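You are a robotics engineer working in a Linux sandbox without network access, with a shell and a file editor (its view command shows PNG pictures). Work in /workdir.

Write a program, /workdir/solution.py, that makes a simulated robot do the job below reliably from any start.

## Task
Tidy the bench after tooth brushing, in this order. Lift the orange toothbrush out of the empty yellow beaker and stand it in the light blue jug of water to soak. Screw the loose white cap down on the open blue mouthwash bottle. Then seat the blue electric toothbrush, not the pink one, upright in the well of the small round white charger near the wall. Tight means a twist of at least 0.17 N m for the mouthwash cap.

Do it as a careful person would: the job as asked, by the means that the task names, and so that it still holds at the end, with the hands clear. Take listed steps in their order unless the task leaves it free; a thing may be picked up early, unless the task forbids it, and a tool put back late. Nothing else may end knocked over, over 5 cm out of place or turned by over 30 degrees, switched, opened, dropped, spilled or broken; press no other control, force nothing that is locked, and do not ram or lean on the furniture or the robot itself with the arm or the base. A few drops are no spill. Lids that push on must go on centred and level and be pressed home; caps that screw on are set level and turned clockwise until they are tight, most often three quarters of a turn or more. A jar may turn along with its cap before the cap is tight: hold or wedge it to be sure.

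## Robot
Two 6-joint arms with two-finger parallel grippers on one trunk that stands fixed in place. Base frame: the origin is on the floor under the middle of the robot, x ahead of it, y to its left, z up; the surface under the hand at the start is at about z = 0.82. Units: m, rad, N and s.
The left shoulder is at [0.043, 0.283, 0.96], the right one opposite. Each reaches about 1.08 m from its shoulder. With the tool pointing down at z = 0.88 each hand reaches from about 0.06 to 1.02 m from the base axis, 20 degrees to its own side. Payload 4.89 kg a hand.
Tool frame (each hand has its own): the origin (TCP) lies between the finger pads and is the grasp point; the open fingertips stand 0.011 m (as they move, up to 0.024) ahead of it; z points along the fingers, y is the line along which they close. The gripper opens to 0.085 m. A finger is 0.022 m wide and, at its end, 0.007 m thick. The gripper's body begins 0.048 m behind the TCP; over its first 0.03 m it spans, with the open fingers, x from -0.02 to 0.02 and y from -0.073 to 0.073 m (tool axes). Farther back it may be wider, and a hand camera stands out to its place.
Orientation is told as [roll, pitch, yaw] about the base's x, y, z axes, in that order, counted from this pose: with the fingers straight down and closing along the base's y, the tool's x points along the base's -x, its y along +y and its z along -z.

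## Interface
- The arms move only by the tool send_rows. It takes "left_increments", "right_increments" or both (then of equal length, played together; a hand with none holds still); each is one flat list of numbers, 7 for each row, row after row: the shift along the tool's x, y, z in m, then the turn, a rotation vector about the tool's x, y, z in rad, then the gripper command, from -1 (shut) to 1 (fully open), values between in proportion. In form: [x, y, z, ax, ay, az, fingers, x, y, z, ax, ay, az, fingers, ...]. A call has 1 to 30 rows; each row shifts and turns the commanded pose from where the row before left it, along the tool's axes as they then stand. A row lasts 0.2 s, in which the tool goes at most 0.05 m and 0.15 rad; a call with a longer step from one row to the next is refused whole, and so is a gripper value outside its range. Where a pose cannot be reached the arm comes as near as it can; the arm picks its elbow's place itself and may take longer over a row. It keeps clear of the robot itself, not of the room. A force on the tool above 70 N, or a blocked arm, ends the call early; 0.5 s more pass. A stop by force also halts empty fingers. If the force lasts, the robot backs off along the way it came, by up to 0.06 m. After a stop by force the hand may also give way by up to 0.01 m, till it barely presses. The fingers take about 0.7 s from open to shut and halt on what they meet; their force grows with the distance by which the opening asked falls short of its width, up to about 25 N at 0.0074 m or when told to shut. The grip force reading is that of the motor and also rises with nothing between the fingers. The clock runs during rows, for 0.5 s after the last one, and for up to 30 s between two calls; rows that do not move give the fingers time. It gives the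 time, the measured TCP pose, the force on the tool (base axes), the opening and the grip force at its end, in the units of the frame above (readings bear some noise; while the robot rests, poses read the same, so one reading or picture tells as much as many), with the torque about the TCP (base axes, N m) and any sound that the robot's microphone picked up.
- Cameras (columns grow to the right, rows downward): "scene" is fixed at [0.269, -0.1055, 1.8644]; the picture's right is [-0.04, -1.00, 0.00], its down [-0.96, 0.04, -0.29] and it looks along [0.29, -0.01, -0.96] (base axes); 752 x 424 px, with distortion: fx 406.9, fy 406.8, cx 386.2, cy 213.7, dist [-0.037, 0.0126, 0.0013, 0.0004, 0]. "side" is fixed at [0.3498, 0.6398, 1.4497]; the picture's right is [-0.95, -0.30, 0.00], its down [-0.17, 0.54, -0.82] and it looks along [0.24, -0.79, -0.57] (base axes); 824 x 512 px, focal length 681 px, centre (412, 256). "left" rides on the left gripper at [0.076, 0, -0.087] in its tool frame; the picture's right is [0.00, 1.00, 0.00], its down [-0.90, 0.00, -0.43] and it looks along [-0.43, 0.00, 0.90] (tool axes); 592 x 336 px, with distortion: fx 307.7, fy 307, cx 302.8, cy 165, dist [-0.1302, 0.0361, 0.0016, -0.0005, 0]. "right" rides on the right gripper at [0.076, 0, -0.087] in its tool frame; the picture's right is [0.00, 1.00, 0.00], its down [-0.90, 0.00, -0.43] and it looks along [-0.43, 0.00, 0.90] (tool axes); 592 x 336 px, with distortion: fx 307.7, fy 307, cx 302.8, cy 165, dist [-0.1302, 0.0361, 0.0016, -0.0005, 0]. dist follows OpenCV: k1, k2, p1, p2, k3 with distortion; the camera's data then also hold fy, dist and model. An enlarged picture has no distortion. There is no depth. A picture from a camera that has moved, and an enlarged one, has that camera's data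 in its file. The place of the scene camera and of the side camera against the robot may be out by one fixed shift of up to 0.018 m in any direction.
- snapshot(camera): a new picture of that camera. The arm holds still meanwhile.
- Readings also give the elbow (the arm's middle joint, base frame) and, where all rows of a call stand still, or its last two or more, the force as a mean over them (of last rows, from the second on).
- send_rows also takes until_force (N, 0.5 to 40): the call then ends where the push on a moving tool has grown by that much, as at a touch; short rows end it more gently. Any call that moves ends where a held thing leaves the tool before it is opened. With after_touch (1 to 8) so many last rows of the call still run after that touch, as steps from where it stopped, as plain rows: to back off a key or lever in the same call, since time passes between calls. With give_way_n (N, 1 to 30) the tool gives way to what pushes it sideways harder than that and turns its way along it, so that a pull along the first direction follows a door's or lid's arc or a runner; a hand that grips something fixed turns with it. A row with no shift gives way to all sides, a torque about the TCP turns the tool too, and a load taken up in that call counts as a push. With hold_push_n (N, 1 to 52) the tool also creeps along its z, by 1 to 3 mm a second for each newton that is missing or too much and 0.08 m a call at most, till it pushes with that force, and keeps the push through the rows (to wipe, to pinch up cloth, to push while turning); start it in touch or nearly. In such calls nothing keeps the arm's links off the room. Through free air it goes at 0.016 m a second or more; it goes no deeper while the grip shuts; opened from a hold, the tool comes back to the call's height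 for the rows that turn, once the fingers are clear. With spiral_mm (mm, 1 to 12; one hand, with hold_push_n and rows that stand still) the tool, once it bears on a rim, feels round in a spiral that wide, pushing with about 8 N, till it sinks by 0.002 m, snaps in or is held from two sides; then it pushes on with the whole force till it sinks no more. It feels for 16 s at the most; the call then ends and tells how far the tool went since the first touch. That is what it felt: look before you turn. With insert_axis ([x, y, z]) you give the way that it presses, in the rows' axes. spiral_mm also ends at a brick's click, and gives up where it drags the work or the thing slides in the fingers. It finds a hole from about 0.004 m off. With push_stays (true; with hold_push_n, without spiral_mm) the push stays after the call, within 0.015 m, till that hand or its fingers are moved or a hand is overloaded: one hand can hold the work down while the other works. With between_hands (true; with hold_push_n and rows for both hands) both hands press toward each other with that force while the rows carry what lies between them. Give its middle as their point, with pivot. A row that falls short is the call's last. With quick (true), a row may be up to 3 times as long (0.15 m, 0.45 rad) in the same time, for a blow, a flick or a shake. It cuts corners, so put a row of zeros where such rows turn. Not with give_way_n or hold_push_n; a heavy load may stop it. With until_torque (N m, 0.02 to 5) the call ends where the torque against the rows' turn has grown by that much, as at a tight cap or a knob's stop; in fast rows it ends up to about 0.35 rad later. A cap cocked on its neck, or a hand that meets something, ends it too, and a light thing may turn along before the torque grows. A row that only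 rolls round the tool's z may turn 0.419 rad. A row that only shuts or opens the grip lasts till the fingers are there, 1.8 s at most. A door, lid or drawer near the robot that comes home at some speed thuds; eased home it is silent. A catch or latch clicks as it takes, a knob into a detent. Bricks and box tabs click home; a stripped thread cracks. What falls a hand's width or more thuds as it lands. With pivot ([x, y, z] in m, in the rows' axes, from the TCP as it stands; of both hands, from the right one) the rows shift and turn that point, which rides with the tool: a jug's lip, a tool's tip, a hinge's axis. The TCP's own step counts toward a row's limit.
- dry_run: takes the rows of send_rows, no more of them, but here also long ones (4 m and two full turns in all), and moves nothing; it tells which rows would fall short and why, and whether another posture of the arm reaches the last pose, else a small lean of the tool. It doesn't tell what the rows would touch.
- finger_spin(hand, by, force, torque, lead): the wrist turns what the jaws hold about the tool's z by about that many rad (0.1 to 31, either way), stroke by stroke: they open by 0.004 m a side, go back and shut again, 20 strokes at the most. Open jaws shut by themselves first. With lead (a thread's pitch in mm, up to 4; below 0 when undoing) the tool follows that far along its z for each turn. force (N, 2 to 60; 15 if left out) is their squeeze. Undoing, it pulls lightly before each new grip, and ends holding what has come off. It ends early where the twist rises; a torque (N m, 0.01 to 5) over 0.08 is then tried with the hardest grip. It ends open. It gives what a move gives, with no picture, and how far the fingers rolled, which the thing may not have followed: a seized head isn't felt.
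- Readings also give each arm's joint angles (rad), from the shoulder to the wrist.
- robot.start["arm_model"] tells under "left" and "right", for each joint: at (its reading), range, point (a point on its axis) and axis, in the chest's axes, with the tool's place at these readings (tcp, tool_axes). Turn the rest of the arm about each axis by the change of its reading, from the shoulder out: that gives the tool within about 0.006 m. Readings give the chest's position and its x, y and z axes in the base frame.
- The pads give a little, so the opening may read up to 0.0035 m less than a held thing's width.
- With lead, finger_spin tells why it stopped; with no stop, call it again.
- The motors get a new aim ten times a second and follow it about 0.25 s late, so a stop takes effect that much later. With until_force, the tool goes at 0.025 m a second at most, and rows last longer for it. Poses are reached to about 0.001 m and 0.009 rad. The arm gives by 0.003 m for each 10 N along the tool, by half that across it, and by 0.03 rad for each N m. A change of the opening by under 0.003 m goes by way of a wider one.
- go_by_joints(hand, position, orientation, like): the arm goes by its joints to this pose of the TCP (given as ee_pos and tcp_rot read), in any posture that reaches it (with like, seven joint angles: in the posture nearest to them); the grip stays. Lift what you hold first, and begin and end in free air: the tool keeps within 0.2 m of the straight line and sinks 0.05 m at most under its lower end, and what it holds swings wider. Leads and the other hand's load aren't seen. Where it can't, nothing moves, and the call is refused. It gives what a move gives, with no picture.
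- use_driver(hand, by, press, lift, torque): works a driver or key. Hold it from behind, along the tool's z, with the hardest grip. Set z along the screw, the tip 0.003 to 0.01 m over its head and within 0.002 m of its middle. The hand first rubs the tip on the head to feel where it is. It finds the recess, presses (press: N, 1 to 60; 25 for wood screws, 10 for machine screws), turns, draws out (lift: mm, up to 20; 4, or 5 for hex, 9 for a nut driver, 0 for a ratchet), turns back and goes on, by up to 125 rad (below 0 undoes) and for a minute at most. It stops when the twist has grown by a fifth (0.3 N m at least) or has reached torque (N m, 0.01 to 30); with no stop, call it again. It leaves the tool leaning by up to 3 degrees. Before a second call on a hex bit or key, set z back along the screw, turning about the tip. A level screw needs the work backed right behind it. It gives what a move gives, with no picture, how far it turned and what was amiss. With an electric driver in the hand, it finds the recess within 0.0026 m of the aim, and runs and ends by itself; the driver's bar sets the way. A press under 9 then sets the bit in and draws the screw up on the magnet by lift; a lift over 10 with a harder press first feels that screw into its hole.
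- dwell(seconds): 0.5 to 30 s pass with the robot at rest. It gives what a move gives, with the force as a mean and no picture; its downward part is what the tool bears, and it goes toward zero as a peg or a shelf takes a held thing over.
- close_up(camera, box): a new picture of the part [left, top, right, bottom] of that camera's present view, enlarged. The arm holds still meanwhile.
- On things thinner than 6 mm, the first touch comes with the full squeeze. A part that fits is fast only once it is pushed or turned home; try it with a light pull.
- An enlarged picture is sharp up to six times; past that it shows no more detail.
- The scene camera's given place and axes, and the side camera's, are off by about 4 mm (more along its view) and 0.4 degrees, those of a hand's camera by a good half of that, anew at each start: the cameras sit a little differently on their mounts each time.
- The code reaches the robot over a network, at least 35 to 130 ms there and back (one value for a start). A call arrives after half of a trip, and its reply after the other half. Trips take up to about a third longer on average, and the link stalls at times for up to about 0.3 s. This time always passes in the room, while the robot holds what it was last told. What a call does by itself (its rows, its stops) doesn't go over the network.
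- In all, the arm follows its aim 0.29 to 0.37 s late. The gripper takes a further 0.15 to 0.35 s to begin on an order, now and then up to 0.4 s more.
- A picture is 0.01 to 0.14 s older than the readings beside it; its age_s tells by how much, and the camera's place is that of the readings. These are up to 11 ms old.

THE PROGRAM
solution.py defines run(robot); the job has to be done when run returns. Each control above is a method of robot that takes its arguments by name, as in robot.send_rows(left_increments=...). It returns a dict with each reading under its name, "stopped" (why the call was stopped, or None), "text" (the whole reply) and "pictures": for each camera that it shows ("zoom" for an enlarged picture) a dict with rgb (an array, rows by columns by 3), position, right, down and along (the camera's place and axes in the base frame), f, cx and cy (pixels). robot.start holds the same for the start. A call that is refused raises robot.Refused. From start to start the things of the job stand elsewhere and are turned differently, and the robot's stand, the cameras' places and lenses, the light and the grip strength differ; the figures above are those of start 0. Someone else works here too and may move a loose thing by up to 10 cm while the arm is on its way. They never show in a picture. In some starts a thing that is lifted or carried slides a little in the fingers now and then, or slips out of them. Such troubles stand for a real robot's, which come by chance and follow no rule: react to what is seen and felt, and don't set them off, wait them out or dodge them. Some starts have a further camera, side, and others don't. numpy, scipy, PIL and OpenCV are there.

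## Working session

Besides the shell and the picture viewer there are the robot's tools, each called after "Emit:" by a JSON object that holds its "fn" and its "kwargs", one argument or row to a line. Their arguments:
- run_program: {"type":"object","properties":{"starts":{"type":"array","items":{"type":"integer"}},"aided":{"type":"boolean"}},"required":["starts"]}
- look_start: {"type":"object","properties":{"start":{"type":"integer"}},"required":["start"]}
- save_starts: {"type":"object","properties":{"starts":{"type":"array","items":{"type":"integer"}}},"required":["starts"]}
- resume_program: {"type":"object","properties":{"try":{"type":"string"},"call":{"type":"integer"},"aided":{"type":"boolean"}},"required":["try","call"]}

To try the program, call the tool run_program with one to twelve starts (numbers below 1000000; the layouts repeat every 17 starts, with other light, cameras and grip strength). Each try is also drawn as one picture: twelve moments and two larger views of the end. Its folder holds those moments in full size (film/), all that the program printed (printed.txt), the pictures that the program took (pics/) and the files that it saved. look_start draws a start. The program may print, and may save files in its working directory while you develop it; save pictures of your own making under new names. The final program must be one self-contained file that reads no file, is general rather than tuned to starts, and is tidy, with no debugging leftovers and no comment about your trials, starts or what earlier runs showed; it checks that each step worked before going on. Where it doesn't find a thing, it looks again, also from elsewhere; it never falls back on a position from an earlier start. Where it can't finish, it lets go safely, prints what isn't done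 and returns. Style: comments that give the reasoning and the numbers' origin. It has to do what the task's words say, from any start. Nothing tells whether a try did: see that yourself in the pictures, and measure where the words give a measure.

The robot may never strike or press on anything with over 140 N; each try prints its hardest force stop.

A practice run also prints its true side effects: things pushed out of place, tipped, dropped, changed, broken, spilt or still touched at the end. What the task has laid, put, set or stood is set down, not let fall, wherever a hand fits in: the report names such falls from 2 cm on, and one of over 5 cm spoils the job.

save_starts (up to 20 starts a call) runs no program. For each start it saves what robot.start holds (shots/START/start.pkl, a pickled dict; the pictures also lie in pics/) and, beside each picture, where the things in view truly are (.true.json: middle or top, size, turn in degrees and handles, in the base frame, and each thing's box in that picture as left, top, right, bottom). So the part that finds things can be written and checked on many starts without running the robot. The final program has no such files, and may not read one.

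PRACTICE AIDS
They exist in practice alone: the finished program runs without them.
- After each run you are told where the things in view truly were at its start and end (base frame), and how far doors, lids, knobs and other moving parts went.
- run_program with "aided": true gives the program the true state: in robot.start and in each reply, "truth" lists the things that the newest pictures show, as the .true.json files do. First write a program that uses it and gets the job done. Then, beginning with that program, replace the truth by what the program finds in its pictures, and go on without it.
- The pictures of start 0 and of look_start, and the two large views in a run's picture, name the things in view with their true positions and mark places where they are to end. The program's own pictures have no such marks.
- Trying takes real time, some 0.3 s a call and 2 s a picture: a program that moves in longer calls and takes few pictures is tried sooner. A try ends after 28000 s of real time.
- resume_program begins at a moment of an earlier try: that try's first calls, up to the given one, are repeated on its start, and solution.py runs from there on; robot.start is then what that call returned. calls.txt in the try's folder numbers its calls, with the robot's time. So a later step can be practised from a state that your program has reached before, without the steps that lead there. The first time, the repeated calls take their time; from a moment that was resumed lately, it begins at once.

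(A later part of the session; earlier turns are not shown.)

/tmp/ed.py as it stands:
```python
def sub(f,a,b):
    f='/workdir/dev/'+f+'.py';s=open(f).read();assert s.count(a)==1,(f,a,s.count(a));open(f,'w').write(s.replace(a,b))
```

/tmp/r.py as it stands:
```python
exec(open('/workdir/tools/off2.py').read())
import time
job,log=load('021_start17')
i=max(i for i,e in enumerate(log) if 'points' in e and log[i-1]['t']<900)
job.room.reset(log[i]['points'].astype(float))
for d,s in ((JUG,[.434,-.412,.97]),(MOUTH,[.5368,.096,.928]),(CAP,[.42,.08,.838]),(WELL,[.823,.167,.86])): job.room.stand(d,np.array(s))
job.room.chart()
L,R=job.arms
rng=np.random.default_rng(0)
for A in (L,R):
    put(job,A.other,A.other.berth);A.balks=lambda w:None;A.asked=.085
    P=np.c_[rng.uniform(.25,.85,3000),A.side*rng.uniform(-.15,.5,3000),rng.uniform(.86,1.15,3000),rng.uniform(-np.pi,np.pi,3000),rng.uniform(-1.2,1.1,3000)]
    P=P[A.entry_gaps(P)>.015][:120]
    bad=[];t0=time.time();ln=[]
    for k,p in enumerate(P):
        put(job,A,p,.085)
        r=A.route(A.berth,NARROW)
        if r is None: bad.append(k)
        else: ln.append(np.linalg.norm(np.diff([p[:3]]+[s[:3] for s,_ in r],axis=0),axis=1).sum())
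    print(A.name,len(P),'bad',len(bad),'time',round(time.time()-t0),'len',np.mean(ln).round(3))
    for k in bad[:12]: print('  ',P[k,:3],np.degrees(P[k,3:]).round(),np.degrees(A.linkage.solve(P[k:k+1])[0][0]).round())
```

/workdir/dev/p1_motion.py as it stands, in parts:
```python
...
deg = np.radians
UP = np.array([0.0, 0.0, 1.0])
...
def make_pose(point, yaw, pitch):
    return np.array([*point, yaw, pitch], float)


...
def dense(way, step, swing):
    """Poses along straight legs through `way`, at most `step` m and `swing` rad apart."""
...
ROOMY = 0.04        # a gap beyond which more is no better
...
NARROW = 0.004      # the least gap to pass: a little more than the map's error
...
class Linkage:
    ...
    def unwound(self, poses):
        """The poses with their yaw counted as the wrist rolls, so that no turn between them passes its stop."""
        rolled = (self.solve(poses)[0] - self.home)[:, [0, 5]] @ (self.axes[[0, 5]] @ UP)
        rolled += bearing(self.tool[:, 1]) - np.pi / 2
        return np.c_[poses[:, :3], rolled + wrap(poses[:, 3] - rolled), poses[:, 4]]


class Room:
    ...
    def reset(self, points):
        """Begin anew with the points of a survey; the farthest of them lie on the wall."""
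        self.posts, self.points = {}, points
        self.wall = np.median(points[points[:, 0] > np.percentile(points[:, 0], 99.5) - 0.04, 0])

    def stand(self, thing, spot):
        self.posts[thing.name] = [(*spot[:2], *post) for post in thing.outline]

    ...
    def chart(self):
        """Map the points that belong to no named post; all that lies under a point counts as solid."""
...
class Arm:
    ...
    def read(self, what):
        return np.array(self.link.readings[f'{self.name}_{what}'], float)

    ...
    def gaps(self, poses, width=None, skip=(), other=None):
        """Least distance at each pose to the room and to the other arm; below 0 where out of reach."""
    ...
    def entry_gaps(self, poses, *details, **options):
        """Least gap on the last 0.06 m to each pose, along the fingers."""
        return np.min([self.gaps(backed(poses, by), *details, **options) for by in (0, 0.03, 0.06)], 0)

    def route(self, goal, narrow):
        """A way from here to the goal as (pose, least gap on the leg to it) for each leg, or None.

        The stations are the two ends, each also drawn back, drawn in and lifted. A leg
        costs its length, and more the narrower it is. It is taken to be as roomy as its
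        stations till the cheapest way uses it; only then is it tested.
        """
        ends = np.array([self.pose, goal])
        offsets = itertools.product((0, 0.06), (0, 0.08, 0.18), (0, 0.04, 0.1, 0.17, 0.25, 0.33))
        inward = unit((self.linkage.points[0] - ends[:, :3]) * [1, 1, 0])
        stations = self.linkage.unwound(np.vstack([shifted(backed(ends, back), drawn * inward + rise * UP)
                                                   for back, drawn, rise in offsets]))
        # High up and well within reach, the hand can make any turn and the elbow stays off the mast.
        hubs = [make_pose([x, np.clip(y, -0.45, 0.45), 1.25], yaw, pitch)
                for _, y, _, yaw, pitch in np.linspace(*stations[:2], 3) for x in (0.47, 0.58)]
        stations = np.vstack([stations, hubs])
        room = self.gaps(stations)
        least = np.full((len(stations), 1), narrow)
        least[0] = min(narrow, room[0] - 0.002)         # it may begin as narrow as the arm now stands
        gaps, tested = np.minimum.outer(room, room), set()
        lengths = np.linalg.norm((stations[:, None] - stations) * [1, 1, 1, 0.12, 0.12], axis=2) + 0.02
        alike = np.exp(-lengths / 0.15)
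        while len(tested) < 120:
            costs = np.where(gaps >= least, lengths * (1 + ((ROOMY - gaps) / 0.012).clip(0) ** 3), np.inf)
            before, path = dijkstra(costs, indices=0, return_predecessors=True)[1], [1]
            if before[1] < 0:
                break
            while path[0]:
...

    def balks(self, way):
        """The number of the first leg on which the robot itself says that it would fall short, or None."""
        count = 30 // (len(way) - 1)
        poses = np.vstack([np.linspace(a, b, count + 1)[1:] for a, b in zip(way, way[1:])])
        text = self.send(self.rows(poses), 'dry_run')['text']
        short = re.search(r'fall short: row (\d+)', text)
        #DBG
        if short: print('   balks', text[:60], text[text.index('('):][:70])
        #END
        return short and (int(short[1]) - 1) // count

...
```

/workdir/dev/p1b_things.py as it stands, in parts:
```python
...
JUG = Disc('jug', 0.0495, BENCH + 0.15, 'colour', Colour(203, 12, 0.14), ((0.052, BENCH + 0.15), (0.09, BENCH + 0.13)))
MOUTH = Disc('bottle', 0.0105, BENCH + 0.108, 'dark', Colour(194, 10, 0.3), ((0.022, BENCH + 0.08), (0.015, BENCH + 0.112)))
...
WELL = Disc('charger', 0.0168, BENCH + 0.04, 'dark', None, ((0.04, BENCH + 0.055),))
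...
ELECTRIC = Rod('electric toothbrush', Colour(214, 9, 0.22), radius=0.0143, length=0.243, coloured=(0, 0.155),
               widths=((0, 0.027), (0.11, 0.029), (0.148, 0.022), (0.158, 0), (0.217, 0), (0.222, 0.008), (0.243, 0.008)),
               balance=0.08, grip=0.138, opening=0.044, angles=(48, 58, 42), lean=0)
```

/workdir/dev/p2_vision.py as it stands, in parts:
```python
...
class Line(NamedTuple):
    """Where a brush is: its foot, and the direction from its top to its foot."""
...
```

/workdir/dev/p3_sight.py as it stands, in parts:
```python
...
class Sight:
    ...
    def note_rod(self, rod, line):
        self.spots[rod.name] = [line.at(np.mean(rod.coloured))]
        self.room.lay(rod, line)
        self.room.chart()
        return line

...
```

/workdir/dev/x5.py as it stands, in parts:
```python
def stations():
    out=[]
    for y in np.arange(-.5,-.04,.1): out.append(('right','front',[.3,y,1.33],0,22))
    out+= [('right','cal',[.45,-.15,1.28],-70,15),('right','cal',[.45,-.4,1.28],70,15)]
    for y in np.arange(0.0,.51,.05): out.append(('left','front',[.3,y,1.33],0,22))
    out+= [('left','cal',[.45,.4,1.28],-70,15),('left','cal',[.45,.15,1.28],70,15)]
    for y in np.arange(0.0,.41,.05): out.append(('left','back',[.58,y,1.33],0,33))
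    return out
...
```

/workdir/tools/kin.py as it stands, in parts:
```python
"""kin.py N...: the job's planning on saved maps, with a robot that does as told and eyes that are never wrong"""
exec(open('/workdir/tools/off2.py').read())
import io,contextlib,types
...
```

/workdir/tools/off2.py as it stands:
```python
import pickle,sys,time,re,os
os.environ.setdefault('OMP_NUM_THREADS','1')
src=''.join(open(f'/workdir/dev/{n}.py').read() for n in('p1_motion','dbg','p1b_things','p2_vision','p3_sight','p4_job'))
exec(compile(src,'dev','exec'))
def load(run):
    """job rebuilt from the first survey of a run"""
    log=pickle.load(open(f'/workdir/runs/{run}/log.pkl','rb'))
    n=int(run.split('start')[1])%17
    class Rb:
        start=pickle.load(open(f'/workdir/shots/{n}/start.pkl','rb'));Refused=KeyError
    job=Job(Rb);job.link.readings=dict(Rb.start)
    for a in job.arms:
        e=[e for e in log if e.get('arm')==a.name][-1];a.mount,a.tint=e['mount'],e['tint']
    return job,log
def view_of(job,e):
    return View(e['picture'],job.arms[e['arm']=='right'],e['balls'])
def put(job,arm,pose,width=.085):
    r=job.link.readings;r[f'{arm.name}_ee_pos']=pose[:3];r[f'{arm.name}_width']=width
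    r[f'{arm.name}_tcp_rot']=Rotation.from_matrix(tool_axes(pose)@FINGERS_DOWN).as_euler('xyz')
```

```bash
cd /workdir; grep -n "DROPPED elec" -A60 runs/023_start25/dbg.txt | grep -v "  fit \|mid_plane" | cut -c1-200 | head -30; for r in 19 22; do grep -n "DROPPED elec" -A100 runs/023_start$r/dbg.txt | grep "  rod electric toothbrush \[\|grip" | cut -c1-200 | head -8; done; ls runs/023_start22/film | tail -3
```

```text
176:DROPPED electric toothbrush [ 0.8253  0.236   1.0751 -0.7345  0.839 ]
177-Trouble in seating the electric toothbrush in its charger: the left arm did not arrive: the held thing left the tool.
178-  SLID electric toothbrush [91.8 -1.8 81.5] t 456.4 w 0.0 ([0.78, 0.24, 0.941], -36.0, 0)
179-   left travel to [0.35 0.6  1.2 ] [0. 0.] gaps [0.04] t 456.4
180-   right travel to [ 0.371 -0.48   1.239] [ 0. -4.] gaps [0.04] t 461.4
181-   right travel to [ 0.371 -0.4    1.239] [ 0. -4.] gaps [0.04] t 463.2
182-   right travel to [ 0.371 -0.32   1.239] [ 0. -4.] gaps [0.04] t 464.8
183-   right travel to [ 0.371 -0.24   1.239] [ 0. -4.] gaps [0.04] t 466.5
184-   right travel to [ 0.371 -0.16   1.239] [ 0. -4.] gaps [0.04] t 468.0
185-   right travel to [ 0.371 -0.08   1.239] [ 0. -4.] gaps [0.04] t 469.6
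186-   right travel to [0.371 0.    1.239] [ 0. -4.] gaps [0.04] t 471.3
187-   right travel to [0.667 0.    1.254] [0. 8.] gaps [0.04, 0.017] t 472.8
188-   right travel to [ 0.667 -0.08   1.254] [0. 8.] gaps [0.015] t 476.8
189-   right travel to [ 0.667 -0.16   1.254] [0. 8.] gaps [0.04] t 478.7
190-   right travel to [ 0.667 -0.24   1.254] [0. 8.] gaps [0.04] t 480.4
191-   right travel to [ 0.667 -0.32   1.254] [0. 8.] gaps [0.04] t 481.9
192-   right travel to [ 0.667 -0.4    1.254] [0. 8.] gaps [0.04] t 483.4
193-   right travel to [ 0.667 -0.48   1.254] [0. 8.] gaps [0.04] t 485.1
194-   right travel to [ 0.47  -0.345  1.181] [ 70. -11.] gaps [0.04] t 486.6
195-   right travel to [ 0.47  -0.205  1.181] [-70. -11.] gaps [0.04] t 489.8
196-   right travel to [ 0.35 -0.6   1.2 ] [0. 0.] gaps [0.04] t 495.6
197-   left travel to [0.371 0.48  1.239] [ 0. -4.] gaps [0.04] t 508.1
198-   left travel to [0.371 0.4   1.239] [ 0. -4.] gaps [0.04] t 509.9
199-   left travel to [0.371 0.32  1.239] [ 0. -4.] gaps [0.04] t 511.7
200-   left travel to [0.371 0.24  1.239] [ 0. -4.] gaps [0.04] t 513.4
201-   left travel to [0.371 0.16  1.239] [ 0. -4.] gaps [0.04] t 514.8
202-   left travel to [0.371 0.08  1.239] [ 0. -4.] gaps [0.04] t 516.4
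203-   left travel to [ 0.371 -0.     1.239] [ 0. -4.] gaps [0.04] t 517.8
204-   left travel to [ 0.667 -0.     1.254] [0. 8.] gaps [0.04, 0.017] t 519.6
205-   left travel to [0.667 0.08  1.254] [0. 8.] gaps [0.015] t 523.6
237-  rod electric toothbrush [0.8175 0.1624 0.8364 0.9386 0.1718 0.8379 1.0597 0.1812 0.8395] ([0.939, 0.172, 0.835], -85.0, 90)
244-    grip 0.008 [  4. -41.] -0.243 stand 0.035
245-    grip 0.013 [  4. -41.] -0.246 stand 0.035
246-    grip 0.008 [  4. -31.] -0.195 stand 0.029
247-    grip 0.013 [  4. -31.] -0.198 stand 0.029
248-    grip 0.008 [  4. -47.] -0.27 stand 0.035
249-    grip 0.013 [  4. -47.] -0.273 stand 0.035
250-Trouble in seating the electric toothbrush in its charger: there is no room to grip the electric toothbrush.
233-  rod electric toothbrush [ 0.7263  0.1923  0.8358  0.7065  0.0724  0.8361  0.6866 -0.0475  0.8364] ([0.708, 0.071, 0.835], -9.0, 90)
240-    grip 0.008 [-99. -42.] -0.006 stand 0.031
241-    grip 0.013 [-99. -42.] -0.005 stand 0.031
242-    grip 0.008 [-99. -32.] -0.005 stand 0.028
243-    grip 0.013 [-99. -32.] -0.005 stand 0.028
244-    grip 0.008 [-99. -48.] -0.006 stand 0.032
245-    grip 0.013 [-99. -48.] -0.005 stand 0.032
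246-Trouble in seating the electric toothbrush in its charger: there is no room to grip the electric toothbrush.
09_822s.png
10_913s.png
11_1058s.png
```

```bash
cd /workdir; sed -n 206,250p runs/023_start25/dbg.txt | grep -v "  fit \|mid_plane" | cut -c1-200; grep -h "travel" runs/02[23]*/dbg.txt | grep -c None;  grep  "travel" runs/02[23]*/dbg.txt | grep None | cut -c1-140
```

```text
   left travel to [0.667 0.16  1.254] [0. 8.] gaps [0.04] t 525.5
   left travel to [0.667 0.24  1.254] [0. 8.] gaps [0.04] t 527.0
   left travel to [0.667 0.32  1.254] [0. 8.] gaps [0.04] t 528.7
   left travel to [0.667 0.4   1.254] [0. 8.] gaps [0.04] t 530.2
   left travel to [0.667 0.48  1.254] [0. 8.] gaps [0.04] t 531.7
   left travel to [0.47  0.345 1.181] [-70. -11.] gaps [0.04] t 533.4
   left travel to [0.47  0.205 1.181] [ 70. -11.] gaps [0.04] t 536.5
   rod electric toothbrush 1436 [[0.7847, 0.2419, 0.8193], [0.7743, 0.2393, 0.9777]] len 0.159 std [0.0409 0.0092 0.0062] skew 0.005
  survey bottle [([0.361, 0.178, 0.932], 0.94)] ([0.361, 0.179, 0.874], 95.0, 0)
  survey cap [] ([0.361, 0.179, 0.923], -36.0, 0)
  survey jug [([0.414, -0.42, 0.97], 0.75)] ([0.417, -0.42, 0.824], 157.0, None)
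  survey charger [([0.851, 0.227, 0.86], 0.86)] ([0.85, 0.227, 0.834], 176.0, None)
  survey orange toothbrush [] ([0.424, -0.415, 0.909], -123.0, 63)
  survey electric toothbrush [([0.78, 0.241, 0.899], None)] ([0.78, 0.24, 0.941], -36.0, 0)
  wall 1.0439158232479344
   left travel to [0.661 0.309 1.105] [-30.  18.] gaps [0.04] t 542.3
   left travel to [0.78  0.385 1.011] [-90.  42.] gaps [0.033] t 573.9
   left travel to [0.735 0.074 1.072] [75. 30.] gaps [0.032, 0.04, 0.04] t 577.0
   rod electric toothbrush 3767 [[0.7803, 0.2392, 0.82], [0.7797, 0.2401, 0.973]] len 0.153 std [0.0423 0.009  0.0065] skew 0.009
     fit_rod rank 2 of 3 miss 0.1
     fit_rod rank 2 of 3 miss 0.1
  rod electric toothbrush [0.7801 0.2402 0.82   0.7798 0.2402 0.9415 0.7794 0.2401 1.063 ] ([0.78, 0.24, 0.941], -36.0, 0)
  seated 72.0 0.2 ([0.78, 0.24, 0.941], -36.0, 0)
   left travel to [0.861 0.217 1.044] [135. -12.] gaps [0.031] t 585.5
   left travel to [0.834 0.167 0.97 ] [75. 18.] gaps [0.03, 0.04, 0.029, 0.029] t 592.1
  disc charger left [0.8508 0.2273 0.8621] miss 0.19 ([0.85, 0.227, 0.834], 176.0, None)
    grip 0.008 [-82.  48.] 0.025 stand 0.034
    grip 0.013 [-82.  48.] 0.028 stand 0.037
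    grip 0.008 [-82.  58.] 0.025 stand 0.028
    grip 0.013 [-82.  58.] 0.029 stand 0.031
    grip 0.008 [-82.  42.] 0.025 stand 0.041
    grip 0.013 [-82.  42.] 0.028 stand 0.039
   left travel to [0.773 0.29  1.004] [-82.  48.] gaps None t 600.5
Trouble in seating the electric toothbrush in its charger: there is no clear way for the left arm.
   left travel to [0.35 0.6  1.2 ] [0. 0.] gaps [0.02, 0.04] t 604.6
   right travel to [ 0.371 -0.48   1.239] [ 0. -4.] gaps [0.04] t 611.3
   right travel to [ 0.371 -0.4    1.239] [ 0. -4.] gaps [0.04] t 613.1
4
runs/022_start19/dbg.txt:   left travel to [0.744 0.232 0.909] [ 74. -41.] gaps None t 1064.0
runs/022_start27/dbg.txt:   left travel to [0.826 0.161 0.984] [135.  -1.] gaps None t 632.6
runs/023_start25/dbg.txt:   left travel to [0.773 0.29  1.004] [-82.  48.] gaps None t 600.5
runs/023_start26/dbg.txt:   left travel to [0.851 0.194 1.029] [-15.   9.] gaps None t 418.1
```

```bash
cd /workdir; cat > /tmp/e.py <<'EOF'
exec(open('/workdir/tools/off2.py').read())
job,log=load('023_start25')
i=max(i for i,e in enumerate(log) if 'points' in e and log[i-1]['t']<600)
job.room.reset(log[i]['points'].astype(float))
for d,s in ((JUG,[.414,-.42,.97]),(MOUTH,[.361,.178,.928]),(WELL,[.851,.227,.862])): job.room.stand(d,np.array(s))
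job.room.chart()
job.sight.note_rod(ELECTRIC,Line(np.array([.78,.24,.82]),-UP))
L,R=job.arms
put(job,R,R.berth);put(job,L,make_pose([.834,.167,.97],deg(75),deg(18.5)),.085);L.balks=lambda w:None
L.asked=.044
goal=make_pose([.773,.29,1.004],deg(-82.5),deg(48))
print(L.gaps(np.array([L.pose,goal])), L.linkage.unwound(np.array([L.pose,goal])))
g=L.gaps;n=[0]
def gg(p,*a,**k):
    r=g(p,*a,**k);n[0]+=1
    if len(sys.argv)>1: print(n[0],p[0].round(2),p[-1].round(2),r.min().round(3))
    return r
L.gaps=gg
print(L.route(goal,NARROW),n)
EOF
python3 /tmp/e.py v | cut -c1-150 | awk 'NR<30 || NR>110'
```

```text
[0.0212 0.0233] [[ 0.834   0.167   0.97    1.309   0.3229]
 [ 0.773   0.29    1.004  -1.4399  0.8378]]
1 [0.83 0.17 0.97 1.31 0.32] [ 0.58  0.29  1.25 -1.44  0.84] -0.138
2 [0.83 0.17 1.01 1.31 0.32] [ 0.77  0.33  1.04 -1.44  0.84] -0.022
3 [0.83 0.17 0.97 1.31 0.32] [0.83 0.17 1.01 1.31 0.32] 0.021
4 [ 0.77  0.33  1.04 -1.44  0.84] [ 0.77  0.29  1.   -1.44  0.84] 0.023
5 [0.83 0.15 1.03 1.31 0.32] [ 0.77  0.33  1.04 -1.44  0.84] -0.022
6 [0.83 0.17 1.01 1.31 0.32] [0.83 0.15 1.03 1.31 0.32] 0.039
7 [0.83 0.17 1.01 1.31 0.32] [ 0.77  0.33  1.08 -1.44  0.84] -0.021
8 [ 0.77  0.33  1.08 -1.44  0.84] [ 0.77  0.33  1.04 -1.44  0.84] 0.04
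9 [ 0.77  0.29  1.1  -1.44  0.84] [ 0.77  0.33  1.04 -1.44  0.84] 0.037
10 [0.83 0.17 1.01 1.31 0.32] [ 0.77  0.29  1.1  -1.44  0.84] -0.016
11 [0.83 0.17 1.01 1.31 0.32] [ 0.69  0.3   1.04 -1.44  0.84] -0.02
12 [ 0.69  0.3   1.04 -1.44  0.84] [ 0.77  0.29  1.   -1.44  0.84] 0.021
13 [0.76 0.19 1.14 1.31 0.32] [ 0.77  0.33  1.04 -1.44  0.84] 0.001
14 [0.83 0.17 1.01 1.31 0.32] [0.76 0.19 1.14 1.31 0.32] 0.023
15 [0.83 0.17 1.01 1.31 0.32] [ 0.69  0.35  1.04 -1.44  0.84] -0.018
16 [ 0.69  0.35  1.04 -1.44  0.84] [ 0.77  0.33  1.04 -1.44  0.84] 0.04
17 [ 0.77  0.33  1.14 -1.44  0.84] [ 0.77  0.33  1.04 -1.44  0.84] 0.04
18 [0.83 0.17 1.01 1.31 0.32] [ 0.77  0.33  1.14 -1.44  0.84] -0.011
19 [0.75 0.17 1.13 1.31 0.32] [ 0.77  0.33  1.04 -1.44  0.84] -0.003
20 [0.83 0.17 1.01 1.31 0.32] [0.75 0.17 1.13 1.31 0.32] 0.02
21 [0.83 0.17 1.01 1.31 0.32] [ 0.69  0.3   1.1  -1.44  0.84] -0.02
22 [ 0.69  0.3   1.1  -1.44  0.84] [ 0.77  0.33  1.04 -1.44  0.84] 0.04
23 [0.83 0.17 1.01 1.31 0.32] [0.66 0.2  1.13 1.31 0.32] -0.007
24 [0.66 0.2  1.13 1.31 0.32] [ 0.77  0.33  1.04 -1.44  0.84] 0.03
25 [ 0.77  0.29  1.17 -1.44  0.84] [ 0.77  0.33  1.04 -1.44  0.84] 0.04
26 [0.83 0.17 1.01 1.31 0.32] [ 0.77  0.29  1.17 -1.44  0.84] -0.002
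27 [ 0.69  0.35  1.08 -1.44  0.84] [ 0.77  0.33  1.04 -1.44  0.84] 0.04
109 [0.83 0.15 1.03 1.31 0.32] [ 0.77  0.33  1.21 -1.44  0.84] 0.002
110 [ 0.59  0.37  1.21 -1.44  0.84] [ 0.77  0.33  1.04 -1.44  0.84] 0.04
111 [0.83 0.17 1.01 1.31 0.32] [ 0.59  0.37  1.21 -1.44  0.84] -0.013
112 [ 0.6   0.32  1.33 -1.44  0.84] [ 0.77  0.33  1.04 -1.44  0.84] 0.04
113 [0.83 0.17 1.01 1.31 0.32] [ 0.6   0.32  1.33 -1.44  0.84] -0.006
114 [0.83 0.17 1.01 1.31 0.32] [ 0.69  0.35  1.14 -1.44  0.84] -0.017
115 [ 0.69  0.35  1.14 -1.44  0.84] [ 0.77  0.33  1.04 -1.44  0.84] 0.04
116 [0.83 0.15 1.03 1.31 0.32] [ 0.69  0.3   1.33 -1.44  0.84] 0.017
117 [0.83 0.17 1.01 1.31 0.32] [ 0.6   0.32  1.17 -1.44  0.84] -0.008
118 [ 0.6   0.32  1.17 -1.44  0.84] [ 0.77  0.33  1.04 -1.44  0.84] 0.04
119 [0.83 0.15 1.03 1.31 0.32] [ 0.47  0.29  1.25 -1.44  0.84] 0.004
120 [0.83 0.15 1.03 1.31 0.32] [ 0.77  0.33  1.29 -1.44  0.84] 0.013
121 [0.83 0.15 1.03 1.31 0.32] [ 0.59  0.37  1.08 -1.44  0.84] -0.004
None [121]
```

```bash
cd /workdir; cat > /tmp/p.py <<'EOF'
exec(open('/tmp/ed.py').read())
s=open('/workdir/dev/p1_motion.py').read()
a=s.index("        gaps, tested = np.minimum.outer(room, room), set()");b=s.index("    def balks(self")
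sub('p1_motion',s[a:b],'''        gaps = np.minimum.outer(room, room)
        lengths = np.linalg.norm((stations[:, None] - stations) * [1, 1, 1, 0.12, 0.12], axis=2) + 0.02
        alike, tested = np.exp(-lengths / 0.15), np.zeros_like(gaps, bool)
        while True:
            usable = (gaps >= least) & (tested | (tested.sum() < 150))      # after that many tests, make do
            costs = np.where(usable, lengths * (1 + ((ROOMY - gaps) / 0.012).clip(0) ** 3), np.inf)
            before, path = dijkstra(costs, indices=0, return_predecessors=True)[1], [1]
            if before[1] < 0:
                return None
            while path[0]:
                path.insert(0, before[path[0]])
            legs = list(zip(path, path[1:]))
            untested = [leg for leg in legs if not tested[leg]]
            if not untested:
                balked = self.balks(stations[path])
                if balked is None:
                    return [(stations[b], gaps[a, b]) for a, b in legs]
                gaps[legs[balked]] = -np.inf
            for a, b in untested:
                gaps[a, b], tested[a, b] = self.gaps(dense(stations[[a, b]], 0.015, 0.1)).min(), True
                if gaps[a, b] < min(room[a], room[b]) - 0.01:               # the legs beside it will be no better
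                    lengths += 0.1 * np.outer(alike[a], alike[b])

''')
sub('p1_motion','''        The stations are the two ends, each also drawn back, drawn in and lifted. A leg
        costs its length, and more the narrower it is. It is taken to be as roomy as its
        stations till the cheapest way uses it; only then is it tested.
''','''        The stations are the two ends, each also drawn back, drawn in and lifted, and a few
        hubs. A leg costs its length, and more the narrower it is. It is taken to be as roomy
        as its stations till the cheapest way uses it; only then is it tested.
''')
EOF
python3 /tmp/p.py; python3 /tmp/e.py | cut -c1-450; cat > /tmp/r2.py <<'EOF'
exec(open('/workdir/tools/off2.py').read())
import time
job,log=load('023_start25')
i=max(i for i,e in enumerate(log) if 'points' in e and log[i-1]['t']<600)
job.room.reset(log[i]['points'].astype(float))
for d,s in ((JUG,[.414,-.42,.97]),(MOUTH,[.361,.178,.928]),(WELL,[.851,.227,.862])): job.room.stand(d,np.array(s))
job.room.chart()
L,R=job.arms
rng=np.random.default_rng(0)
for A in (L,R):
    put(job,A.other,A.other.berth);A.balks=lambda w:None;A.asked=.085
    P=np.c_[rng.uniform(.3,.95,6000),A.side*rng.uniform(-.1,.45,6000),rng.uniform(.86,1.1,6000),rng.uniform(-np.pi,np.pi,6000),rng.uniform(-1.2,1.1,6000)]
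    P=P[A.entry_gaps(P)>.012][:150]
    bad=[];t0=time.time();ln=[];gm=[]
    for k,p in enumerate(P):
        put(job,A,p,.085)
        r=A.route(P[k-1],NARROW)
        if r is None: bad.append(k)
        else: ln.append(np.linalg.norm(np.diff([p[:3]]+[s[:3] for s,_ in r],axis=0),axis=1).sum());gm.append(min(g for _,g in r))
    print(A.name,len(P),'bad',len(bad),'time',round(time.time()-t0),'len',np.mean(ln).round(3),'gap',np.percentile(gm,[0,5,20,50]))
    for k in bad[:6]: print('  ',P[k,:3],np.degrees(P[k,3:]).round(),P[k-1,:3],np.degrees(P[k-1,3:]).round())
EOF
python3 /tmp/r2.py; python3 /tmp/r.py
```

```text
[0.0212 0.0233] [[ 0.834   0.167   0.97    1.309   0.3229]
 [ 0.773   0.29    1.004  -1.4399  0.8378]]
[(array([0.8291, 0.1486, 1.0269, 1.309 , 0.3229]), np.float64(0.021183193877339364)), (array([0.6629, 0.223 , 1.3   , 1.309 , 0.3229]), np.float64(0.03110558468103409)), (array([ 0.7672,  0.3342,  1.0441, -1.4399,  0.8378]), np.float64(0.03571251516211794)), (array([ 0.773 ,  0.29  ,  1.004 , -1.4399,  0.8378]), np.float64(0.023344163767922622))] [138]
left 150 bad 0 time 12 len 0.399 gap [0.0124 0.013  0.0199 0.0381]
right 150 bad 0 time 8 len 0.308 gap [0.0124 0.0159 0.023  0.0378]
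left 120 bad 0 time 8 len 0.552
right 120 bad 0 time 9 len 0.563
```

```bash
cd /workdir; cat > /tmp/mv.py <<'EOF'
import pickle,glob,numpy as np,os,sys
for d in sorted(glob.glob(f'/workdir/runs/{sys.argv[1]}_start*')):
    if not os.path.exists(d+'/log.pkl'): continue
    try: log=pickle.load(open(d+'/log.pkl','rb'))
    except Exception as e: continue
    last={};out=[]
    for e in log:
        for n,t in (e.get('truth') or {}).items():
            if n in('gel nail tip','toothbrush key'): continue
            p=np.array(t.get('centre',t.get('top')))
            if n in last and .008<np.linalg.norm((p-last[n])[:2])<.11 and abs(p[2]-last[n][2])<.003: out.append((n,e.get('t'),(p-last[n]).round(3).tolist()))
            last[n]=p
    print(d.split('/')[-1],out)
EOF
python3 /tmp/mv.py '0[12][0-9]' | cut -c1-260; du -sh runs
```

```text
010_start0 [('mouthwash bottle', 263.1, [-0.019, 0.041, 0.0])]
010_start4 [('cooling balm jar', 20.9, [0.003, -0.06, 0.0]), ('cooling balm lid', 20.9, [0.003, -0.06, 0.0]), ('cooling balm jar', 24.2, [-0.003, 0.06, 0.0]), ('cooling balm lid', 24.2, [-0.003, 0.06, 0.0]), ('cooling balm jar', 27.5, [0.003, -0.06, 0.0]), ('c
010_start7 [('cooling balm lid', 20.2, [0.003, -0.06, 0.0]), ('cooling balm jar', 21.7, [-0.003, 0.06, 0.0]), ('cooling balm lid', 21.7, [-0.003, 0.06, 0.0]), ('cooling balm jar', 24.9, [0.003, -0.06, 0.0]), ('cooling balm lid', 24.9, [0.003, -0.06, 0.0]), ('c
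010_start9 [('cooling balm lid', 20.8, [0.003, -0.06, 0.0]), ('cooling balm jar', 22.3, [-0.003, 0.06, 0.0]), ('cooling balm lid', 22.3, [-0.003, 0.06, 0.0]), ('cooling balm lid', 25.5, [0.003, -0.06, 0.0]), ('cooling balm jar', 69.7, [0.003, -0.06, 0.0]), ('c
011_start1 [('hand cream flip lid', 19.2, [-0.002, -0.067, 0.0]), ('hand cream tube', 19.2, [-0.002, -0.067, 0.0]), ('cooling balm jar', 19.2, [0.003, -0.06, 0.0]), ('cooling balm lid', 19.2, [0.003, -0.06, 0.0]), ('cooling balm jar', 22.0, [-0.003, 0.06, 0.0]
011_start10 [('cooling balm jar', 21.1, [-0.003, 0.06, 0.0]), ('cooling balm lid', 21.1, [-0.003, 0.06, 0.0]), ('cooling balm jar', 25.5, [0.003, -0.06, 0.0]), ('cooling balm lid', 25.5, [0.003, -0.06, 0.0]), ('cooling balm jar', 54.8, [-0.003, 0.06, 0.0]), ('
011_start11 [('cooling balm jar', 21.2, [-0.003, 0.06, 0.0]), ('cooling balm lid', 21.2, [-0.003, 0.06, 0.0]), ('cooling balm jar', 25.8, [0.003, -0.06, 0.0]), ('cooling balm lid', 25.8, [0.003, -0.06, 0.0]), ('cooling balm jar', 53.5, [-0.003, 0.06, 0.0]), ('
011_start12 [('cooling balm jar', 20.6, [-0.003, 0.06, 0.0]), ('cooling balm lid', 20.6, [-0.003, 0.06, 0.0]), ('cooling balm jar', 25.9, [0.003, -0.06, 0.0]), ('cooling balm lid', 25.9, [0.003, -0.06, 0.0]), ('cooling balm lid', 57.1, [-0.003, 0.06, 0.0]), ('
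011_start13 [('cooling balm jar', 22.0, [-0.003, 0.06, 0.0]), ('cooling balm lid', 22.0, [-0.003, 0.06, 0.0]), ('cooling balm jar', 26.9, [0.003, -0.06, 0.0]), ('cooling balm lid', 26.9, [0.003, -0.06, 0.0]), ('cooling balm lid', 55.5, [-0.003, 0.06, 0.0])]
011_start14 [('face cream lid', 58.8, [-0.003, 0.09, 0.0]), ('face cream jar', 58.8, [-0.003, 0.09, 0.0]), ('face cream lid', 62.0, [0.003, -0.09, 0.0]), ('face cream jar', 62.0, [0.003, -0.09, 0.0]), ('serum bottle', 62.0, [-0.01, 0.055, 0.0])]
011_start16 [('cooling balm jar', 19.1, [0.003, -0.06, 0.0]), ('cooling balm lid', 19.1, [0.003, -0.06, 0.0]), ('cooling balm jar', 22.0, [-0.003, 0.06, 0.0]), ('cooling balm lid', 22.0, [-0.003, 0.06, 0.0]), ('cooling balm jar', 25.1, [0.003, -0.06, 0.0]), ('
011_start2 []
011_start3 [('hand cream flip lid', 20.1, [-0.002, -0.067, 0.0]), ('cooling balm jar', 21.6, [-0.003, 0.06, 0.0]), ('cooling balm lid', 21.6, [-0.003, 0.06, 0.0]), ('cooling balm jar', 26.3, [0.003, -0.06, 0.0]), ('cooling balm lid', 26.3, [0.003, -0.06, 0.0])
011_start5 [('cooling balm jar', 19.7, [0.003, -0.06, 0.0]), ('cooling balm lid', 19.7, [0.003, -0.06, 0.0]), ('cooling balm jar', 21.4, [-0.003, 0.06, 0.0]), ('cooling balm lid', 21.4, [-0.003, 0.06, 0.0]), ('cooling balm jar', 24.4, [0.003, -0.06, 0.0]), ('c
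011_start6 [('cooling balm jar', 22.1, [-0.003, 0.06, 0.0]), ('cooling balm lid', 22.1, [-0.003, 0.06, 0.0]), ('cooling balm jar', 27.2, [0.003, -0.06, 0.0]), ('cooling balm lid', 27.2, [0.003, -0.06, 0.0]), ('cooling balm jar', 56.4, [-0.003, 0.06, 0.0]), ('c
011_start8 [('cooling balm jar', 20.2, [-0.003, 0.06, 0.0]), ('cooling balm lid', 20.2, [-0.003, 0.06, 0.0]), ('cooling balm jar', 25.0, [0.003, -0.06, 0.0]), ('cooling balm lid', 25.0, [0.003, -0.06, 0.0]), ('cooling balm jar', 56.8, [-0.003, 0.06, 0.0]), ('h
012_start0 []
012_start15 [('cooling balm lid', 22.6, [0.003, -0.06, 0.0]), ('cooling balm jar', 24.3, [-0.003, 0.06, 0.0]), ('cooling balm lid', 24.3, [-0.003, 0.06, 0.0]), ('cooling balm jar', 27.6, [0.003, -0.06, 0.0]), ('cooling balm lid', 27.6, [0.003, -0.06, 0.0]), ('
012_start7 [('cooling balm lid', 22.8, [0.003, -0.06, 0.0]), ('cooling balm jar', 24.3, [-0.003, 0.06, 0.0]), ('cooling balm lid', 24.3, [-0.003, 0.06, 0.0]), ('cooling balm jar', 27.4, [0.003, -0.06, 0.0]), ('cooling balm lid', 27.4, [0.003, -0.06, 0.0]), ('c
012_start9 [('cooling balm lid', 23.3, [0.003, -0.06, 0.0]), ('cooling balm jar', 24.8, [-0.003, 0.06, 0.0]), ('cooling balm lid', 24.8, [-0.003, 0.06, 0.0]), ('cooling balm lid', 27.9, [0.003, -0.06, 0.0]), ('cooling balm jar', 66.3, [0.003, -0.06, 0.0]), ('c
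015_start0 [('toothbrush', 260.9, [-0.008, -0.002, 0.002]), ('toothbrush', 282.6, [0.008, 0.003, 0.001]), ('toothbrush', 675.3, [-0.009, -0.004, -0.001]), ('toothbrush', 697.8, [0.01, 0.005, 0.001]), ('toothbrush', 718.0, [-0.01, -0.004, -0.002]), ('toothbrush
015_start15 [('cooling balm lid', 23.0, [0.003, -0.06, 0.0]), ('cooling balm jar', 24.7, [-0.003, 0.06, 0.0]), ('cooling balm lid', 24.7, [-0.003, 0.06, 0.0]), ('cooling balm jar', 28.0, [0.003, -0.06, 0.0]), ('cooling balm lid', 28.0, [0.003, -0.06, 0.0]), ('
015_start2 [('mouthwash bottle', 339.3, [-0.076, -0.074, 0.0]), ('mouthwash bottle', 448.2, [0.075, 0.077, 0.0])]
015_start7 [('cooling balm lid', 23.3, [0.003, -0.06, 0.0]), ('cooling balm jar', 24.7, [-0.003, 0.06, 0.0]), ('cooling balm lid', 24.7, [-0.003, 0.06, 0.0]), ('cooling balm jar', 27.9, [0.003, -0.06, 0.0]), ('cooling balm lid', 27.9, [0.003, -0.06, 0.0]), ('c
016_start17 [('cooling balm jar', 25.5, [-0.003, 0.06, 0.0]), ('cooling balm jar', 30.4, [0.003, -0.06, 0.0]), ('cooling balm jar', 71.3, [-0.003, 0.06, 0.0]), ('mouthwash bottle', 273.4, [-0.047, 0.022, 0.0]), ('mouthwash bottle', 389.8, [0.047, -0.022, 0.0])
016_start21 [('mouthwash bottle', 259.1, [0.0, -0.053, 0.0]), ('mouthwash bottle', 380.7, [0.001, 0.046, 0.0])]
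016_start23 [('cooling balm jar', 26.4, [-0.003, 0.06, 0.0]), ('cooling balm lid', 26.4, [-0.003, 0.06, 0.0]), ('cooling balm jar', 31.8, [0.003, -0.06, 0.0]), ('cooling balm lid', 31.8, [0.003, -0.06, 0.0]), ('cooling balm jar', 72.5, [-0.003, 0.06, 0.0]), ('
016_start24 [('cooling balm lid', 25.8, [0.003, -0.06, 0.0]), ('cooling balm jar', 27.8, [-0.003, 0.06, 0.0]), ('cooling balm lid', 27.8, [-0.003, 0.06, 0.0]), ('cooling balm jar', 31.4, [0.003, -0.06, 0.0]), ('cooling balm lid', 31.4, [0.003, -0.06, 0.0]), ('
016_start27 [('cooling balm jar', 24.2, [-0.003, 0.06, 0.0]), ('cooling balm lid', 24.2, [-0.003, 0.06, 0.0]), ('cooling balm jar', 29.0, [0.003, -0.06, 0.0]), ('cooling balm lid', 29.0, [0.003, -0.06, 0.0]), ('cooling balm jar', 66.3, [-0.003, 0.06, 0.0]), ('
016_start30 [('cooling balm jar', 24.2, [-0.003, 0.06, 0.0]), ('cooling balm lid', 24.2, [-0.003, 0.06, 0.0]), ('cooling balm jar', 29.2, [0.003, -0.06, 0.0]), ('cooling balm lid', 29.2, [0.003, -0.06, 0.0]), ('cooling balm jar', 67.0, [-0.003, 0.06, 0.0]), ('
017_start18 [('hand cream flip lid', 23.3, [-0.002, -0.067, 0.0]), ('hand cream tube', 23.3, [-0.002, -0.067, 0.0]), ('cooling balm jar', 23.3, [0.003, -0.06, 0.0]), ('cooling balm lid', 23.3, [0.003, -0.06, 0.0]), ('cooling balm jar', 26.5, [-0.003, 0.06, 0.0
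017_start20 [('hand cream tube', 23.6, [-0.002, -0.067, 0.0]), ('cooling balm jar', 25.2, [-0.003, 0.06, 0.0]), ('cooling balm lid', 25.2, [-0.003, 0.06, 0.0]), ('cooling balm jar', 30.2, [0.003, -0.06, 0.0]), ('cooling balm lid', 30.2, [0.003, -0.06, 0.0]), (
017_start22 [('cooling balm jar', 26.5, [-0.003, 0.06, 0.0]), ('cooling balm lid', 26.5, [-0.003, 0.06, 0.0]), ('cooling balm jar', 30.1, [0.003, -0.06, 0.0]), ('cooling balm lid', 30.1, [0.003, -0.06, 0.0]), ('hand cream flip lid', 73.0, [0.002, 0.067, 0.0]),
017_start25 [('cooling balm jar', 23.3, [-0.003, 0.06, 0.0]), ('cooling balm lid', 23.3, [-0.003, 0.06, 0.0]), ('cooling balm lid', 28.2, [0.003, -0.06, 0.0]), ('cooling balm jar', 29.7, [0.003, -0.06, 0.0]), ('cooling balm lid', 69.8, [-0.003, 0.06, 0.0]), ('
017_start29 [('hand cream flip lid', 79.1, [0.002, 0.067, 0.0]), ('hand cream tube', 81.0, [0.002, 0.067, 0.0]), ('hand cream flip lid', 83.0, [-0.002, -0.067, 0.0]), ('hand cream tube', 83.0, [-0.002, -0.067, 0.0]), ('hand cream flip lid', 86.7, [0.002, 0.067
017_start31 [('cooling balm jar', 25.6, [-0.003, 0.06, 0.0]), ('cooling balm jar', 28.9, [0.003, -0.06, 0.0]), ('cooling balm jar', 75.2, [-0.003, 0.06, 0.0]), ('face cream jar', 80.3, [-0.003, 0.09, 0.0]), ('face cream jar', 83.8, [0.003, -0.09, 0.0]), ('mout
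017_start40 [('cooling balm jar', 25.8, [-0.003, 0.06, 0.0]), ('cooling balm lid', 25.8, [-0.003, 0.06, 0.0]), ('cooling balm jar', 30.8, [0.003, -0.06, 0.0]), ('cooling balm lid', 30.8, [0.003, -0.06, 0.0]), ('cooling balm jar', 73.0, [-0.003, 0.06, 0.0]), ('
017_start41 [('cooling balm lid', 22.9, [0.003, -0.06, 0.0]), ('cooling balm jar', 24.4, [-0.003, 0.06, 0.0]), ('cooling balm lid', 24.4, [-0.003, 0.06, 0.0]), ('cooling balm jar', 27.5, [0.003, -0.06, 0.0]), ('cooling balm lid', 27.5, [0.003, -0.06, 0.0]), ('
017_start43 [('cooling balm jar', 24.3, [-0.003, 0.06, 0.0]), ('cooling balm lid', 24.3, [-0.003, 0.06, 0.0]), ('cooling balm jar', 27.4, [0.003, -0.06, 0.0]), ('cooling balm lid', 27.4, [0.003, -0.06, 0.0]), ('cooling balm jar', 71.3, [-0.003, 0.06, 0.0]), ('
018_start18 [('cooling balm jar', 23.8, [0.003, -0.06, 0.0]), ('cooling balm lid', 23.8, [0.003, -0.06, 0.0]), ('hand cream flip lid', 23.8, [-0.002, -0.067, 0.0]), ('hand cream tube', 23.8, [-0.002, -0.067, 0.0]), ('cooling balm jar', 27.0, [-0.003, 0.06, 0.0
018_start22 [('cooling balm lid', 25.1, [0.003, -0.06, 0.0]), ('cooling balm jar', 27.0, [-0.003, 0.06, 0.0]), ('cooling balm lid', 27.0, [-0.003, 0.06, 0.0]), ('cooling balm jar', 30.5, [0.003, -0.06, 0.0]), ('cooling balm lid', 30.5, [0.003, -0.06, 0.0]), ('
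018_start30 [('cooling balm jar', 26.5, [-0.003, 0.06, 0.0]), ('cooling balm lid', 26.5, [-0.003, 0.06, 0.0]), ('cooling balm jar', 31.3, [0.003, -0.06, 0.0]), ('cooling balm lid', 31.3, [0.003, -0.06, 0.0]), ('cooling balm jar', 71.1, [-0.003, 0.06, 0.0]), ('
019_start18 [('cooling balm jar', 24.0, [0.003, -0.06, 0.0]), ('cooling balm lid', 24.0, [0.003, -0.06, 0.0]), ('hand cream flip lid', 24.0, [-0.002, -0.067, 0.0]), ('hand cream tube', 24.0, [-0.002, -0.067, 0.0]), ('cooling balm jar', 27.4, [-0.003, 0.06, 0.0
019_start22 [('cooling balm lid', 25.1, [0.003, -0.06, 0.0]), ('cooling balm jar', 26.9, [-0.003, 0.06, 0.0]), ('cooling balm lid', 26.9, [-0.003, 0.06, 0.0]), ('cooling balm jar', 30.5, [0.003, -0.06, 0.0]), ('cooling balm lid', 30.5, [0.003, -0.06, 0.0]), ('
019_start30 [('cooling balm jar', 26.2, [-0.003, 0.06, 0.0]), ('cooling balm lid', 26.2, [-0.003, 0.06, 0.0]), ('cooling balm jar', 31.4, [0.003, -0.06, 0.0]), ('cooling balm lid', 31.4, [0.003, -0.06, 0.0]), ('cooling balm jar', 72.1, [-0.003, 0.06, 0.0]), ('
020_start18 [('cooling balm jar', 23.9, [0.003, -0.06, 0.0]), ('cooling balm lid', 23.9, [0.003, -0.06, 0.0]), ('hand cream flip lid', 23.9, [-0.002, -0.067, 0.0]), ('hand cream tube', 23.9, [-0.002, -0.067, 0.0]), ('cooling balm jar', 27.1, [-0.003, 0.06, 0.0
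020_start23 [('cooling balm jar', 28.4, [-0.003, 0.06, 0.0]), ('cooling balm lid', 28.4, [-0.003, 0.06, 0.0]), ('cooling balm jar', 33.9, [0.003, -0.06, 0.0]), ('cooling balm lid', 33.9, [0.003, -0.06, 0.0]), ('cooling balm jar', 76.9, [-0.003, 0.06, 0.0]), ('
020_start26 [('cooling balm lid', 27.9, [0.003, -0.06, 0.0]), ('cooling balm jar', 29.6, [-0.003, 0.06, 0.0]), ('cooling balm lid', 29.6, [-0.003, 0.06, 0.0]), ('cooling balm jar', 33.5, [0.003, -0.06, 0.0]), ('cooling balm lid', 33.5, [0.003, -0.06, 0.0]), ('
020_start28 [('cooling balm jar', 28.8, [-0.003, 0.06, 0.0]), ('cooling balm lid', 28.8, [-0.003, 0.06, 0.0]), ('cooling balm jar', 34.3, [0.003, -0.06, 0.0]), ('cooling balm lid', 34.3, [0.003, -0.06, 0.0]), ('cooling balm lid', 77.0, [-0.003, 0.06, 0.0]), ('
020_start32 [('cooling balm jar', 27.9, [-0.003, 0.06, 0.0]), ('cooling balm lid', 27.9, [-0.003, 0.06, 0.0]), ('cooling balm jar', 31.4, [0.003, -0.06, 0.0]), ('cooling balm lid', 31.4, [0.003, -0.06, 0.0]), ('hand cream tube', 74.8, [0.002, 0.067, 0.0]), ('h
020_start33 [('mouthwash bottle', 455.5, [-0.001, -0.049, 0.0]), ('mouthwash bottle', 519.7, [0.0, 0.047, 0.0]), ('mouthwash cap', 519.7, [0.0, 0.047, 0.0])]
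021_start17 [('cooling balm jar', 26.2, [-0.003, 0.06, 0.0]), ('cooling balm jar', 31.2, [0.003, -0.06, 0.0]), ('cooling balm jar', 75.8, [-0.003, 0.06, 0.0]), ('cooling balm jar', 190.9, [0.003, -0.06, 0.0]), ('cooling balm jar', 194.5, [-0.003, 0.06, 0.0]), 
021_start19 [('cooling balm jar', 24.9, [-0.003, 0.06, 0.0]), ('cooling balm lid', 24.9, [-0.003, 0.06, 0.0]), ('cooling balm lid', 28.2, [0.003, -0.06, 0.0]), ('cooling balm jar', 29.7, [0.003, -0.06, 0.0]), ('cooling balm jar', 73.1, [-0.003, 0.06, 0.0]), ('
021_start21 [('toothbrush', 329.3, [0.013, -0.058, 0.0]), ('toothbrush', 508.1, [0.002, -0.072, 0.0]), ('mouthwash bottle', 675.5, [-0.001, -0.049, 0.0]), ('mouthwash bottle', 745.0, [0.001, 0.049, 0.0]), ('mouthwash cap', 745.0, [0.001, 0.049, -0.001]), ('mou
021_start24 [('cooling balm lid', 27.3, [0.003, -0.06, 0.0]), ('cooling balm jar', 29.2, [-0.003, 0.06, 0.0]), ('cooling balm lid', 29.2, [-0.003, 0.06, 0.0]), ('cooling balm jar', 32.9, [0.003, -0.06, 0.0]), ('cooling balm lid', 32.9, [0.003, -0.06, 0.0]), ('
021_start27 [('cooling balm jar', 25.6, [-0.003, 0.06, 0.0]), ('cooling balm lid', 25.6, [-0.003, 0.06, 0.0]), ('cooling balm jar', 30.7, [0.003, -0.06, 0.0]), ('cooling balm lid', 30.7, [0.003, -0.06, 0.0]), ('cooling balm jar', 72.3, [-0.003, 0.06, 0.0]), ('
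021_start33 [('mouthwash bottle', 448.9, [-0.001, -0.05, 0.0]), ('mouthwash bottle', 512.7, [0.0, 0.049, 0.0]), ('mouthwash bottle', 668.6, [-0.001, -0.05, 0.0]), ('mouthwash cap', 668.6, [-0.001, -0.05, 0.001]), ('mouthwash bottle', 748.3, [-0.001, 0.051, 0.0
022_start17 [('cooling balm jar', 26.0, [-0.003, 0.06, 0.0]), ('cooling balm jar', 31.0, [0.003, -0.06, 0.0]), ('cooling balm jar', 75.2, [-0.003, 0.06, 0.0]), ('cooling balm jar', 197.2, [0.003, -0.06, 0.0]), ('cooling balm jar', 200.8, [-0.003, 0.06, 0.0]), 
022_start19 [('cooling balm jar', 25.6, [-0.003, 0.06, 0.0]), ('cooling balm lid', 25.6, [-0.003, 0.06, 0.0]), ('cooling balm lid', 28.7, [0.003, -0.06, 0.0]), ('cooling balm jar', 30.3, [0.003, -0.06, 0.0]), ('cooling balm jar', 76.6, [-0.003, 0.06, 0.0]), ('
022_start21 [('mouthwash bottle', 461.4, [0.001, -0.052, 0.0]), ('mouthwash bottle', 575.6, [-0.001, 0.051, 0.0])]
022_start24 [('cooling balm lid', 27.3, [0.003, -0.06, 0.0]), ('cooling balm jar', 29.2, [-0.003, 0.06, 0.0]), ('cooling balm lid', 29.2, [-0.003, 0.06, 0.0]), ('cooling balm jar', 32.9, [0.003, -0.06, 0.0]), ('cooling balm lid', 32.9, [0.003, -0.06, 0.0]), ('
022_start27 [('cooling balm jar', 25.2, [-0.003, 0.06, 0.0]), ('cooling balm lid', 25.2, [-0.003, 0.06, 0.0]), ('cooling balm jar', 29.9, [0.003, -0.06, 0.0]), ('cooling balm lid', 29.9, [0.003, -0.06, 0.0]), ('cooling balm jar', 72.1, [-0.003, 0.06, 0.0]), ('
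022_start30 [('cooling balm jar', 26.4, [-0.003, 0.06, 0.0]), ('cooling balm lid', 26.4, [-0.003, 0.06, 0.0]), ('cooling balm jar', 31.3, [0.003, -0.06, 0.0]), ('cooling balm lid', 31.3, [0.003, -0.06, 0.0]), ('cooling balm jar', 71.7, [-0.003, 0.06, 0.0]), ('
023_start19 [('cooling balm jar', 25.4, [-0.003, 0.06, 0.0]), ('cooling balm lid', 25.4, [-0.003, 0.06, 0.0]), ('cooling balm lid', 28.5, [0.003, -0.06, 0.0]), ('cooling balm jar', 30.1, [0.003, -0.06, 0.0]), ('cooling balm jar', 77.6, [-0.003, 0.06, 0.0]), ('
023_start20 [('hand cream tube', 23.3, [-0.002, -0.067, 0.0]), ('cooling balm jar', 25.0, [-0.003, 0.06, 0.0]), ('cooling balm lid', 25.0, [-0.003, 0.06, 0.0]), ('cooling balm jar', 29.8, [0.003, -0.06, 0.0]), ('cooling balm lid', 29.8, [0.003, -0.06, 0.0]), (
023_start21 [('mouthwash bottle', 292.8, [0.0, -0.052, 0.0]), ('mouthwash bottle', 410.3, [0.0, 0.05, 0.0]), ('face cream lid', 457.3, [-0.003, 0.09, 0.0]), ('face cream jar', 457.3, [-0.003, 0.09, 0.0])]
023_start22 [('cooling balm lid', 25.1, [0.003, -0.06, 0.0]), ('cooling balm jar', 27.0, [-0.003, 0.06, 0.0]), ('cooling balm lid', 27.0, [-0.003, 0.06, 0.0]), ('cooling balm jar', 30.6, [0.003, -0.06, 0.0]), ('cooling balm lid', 30.6, [0.003, -0.06, 0.0]), ('
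023_start24 [('cooling balm lid', 27.9, [0.003, -0.06, 0.0]), ('cooling balm jar', 29.9, [-0.003, 0.06, 0.0]), ('cooling balm lid', 29.9, [-0.003, 0.06, 0.0]), ('cooling balm jar', 33.6, [0.003, -0.06, 0.0]), ('cooling balm lid', 33.6, [0.003, -0.06, 0.0]), ('
023_start25 [('cooling balm jar', 23.8, [-0.003, 0.06, 0.0]), ('cooling balm lid', 23.8, [-0.003, 0.06, 0.0]), ('cooling balm lid', 28.7, [0.003, -0.06, 0.0]), ('cooling balm jar', 30.3, [0.003, -0.06, 0.0]), ('cooling balm lid', 70.5, [-0.003, 0.06, 0.0]), ('
023_start26 [('cooling balm lid', 27.9, [0.003, -0.06, 0.0]), ('cooling balm jar', 29.6, [-0.003, 0.06, 0.0]), ('cooling balm lid', 29.6, [-0.003, 0.06, 0.0]), ('cooling balm jar', 33.5, [0.003, -0.06, 0.0]), ('cooling balm lid', 33.5, [0.003, -0.06, 0.0]), ('
023_start30 [('cooling balm jar', 26.2, [-0.003, 0.06, 0.0]), ('cooling balm lid', 26.2, [-0.003, 0.06, 0.0]), ('cooling balm jar', 31.0, [0.003, -0.06, 0.0]), ('cooling balm lid', 31.0, [0.003, -0.06, 0.0]), ('cooling balm jar', 70.4, [-0.003, 0.06, 0.0]), ('
9.2G	runs
```

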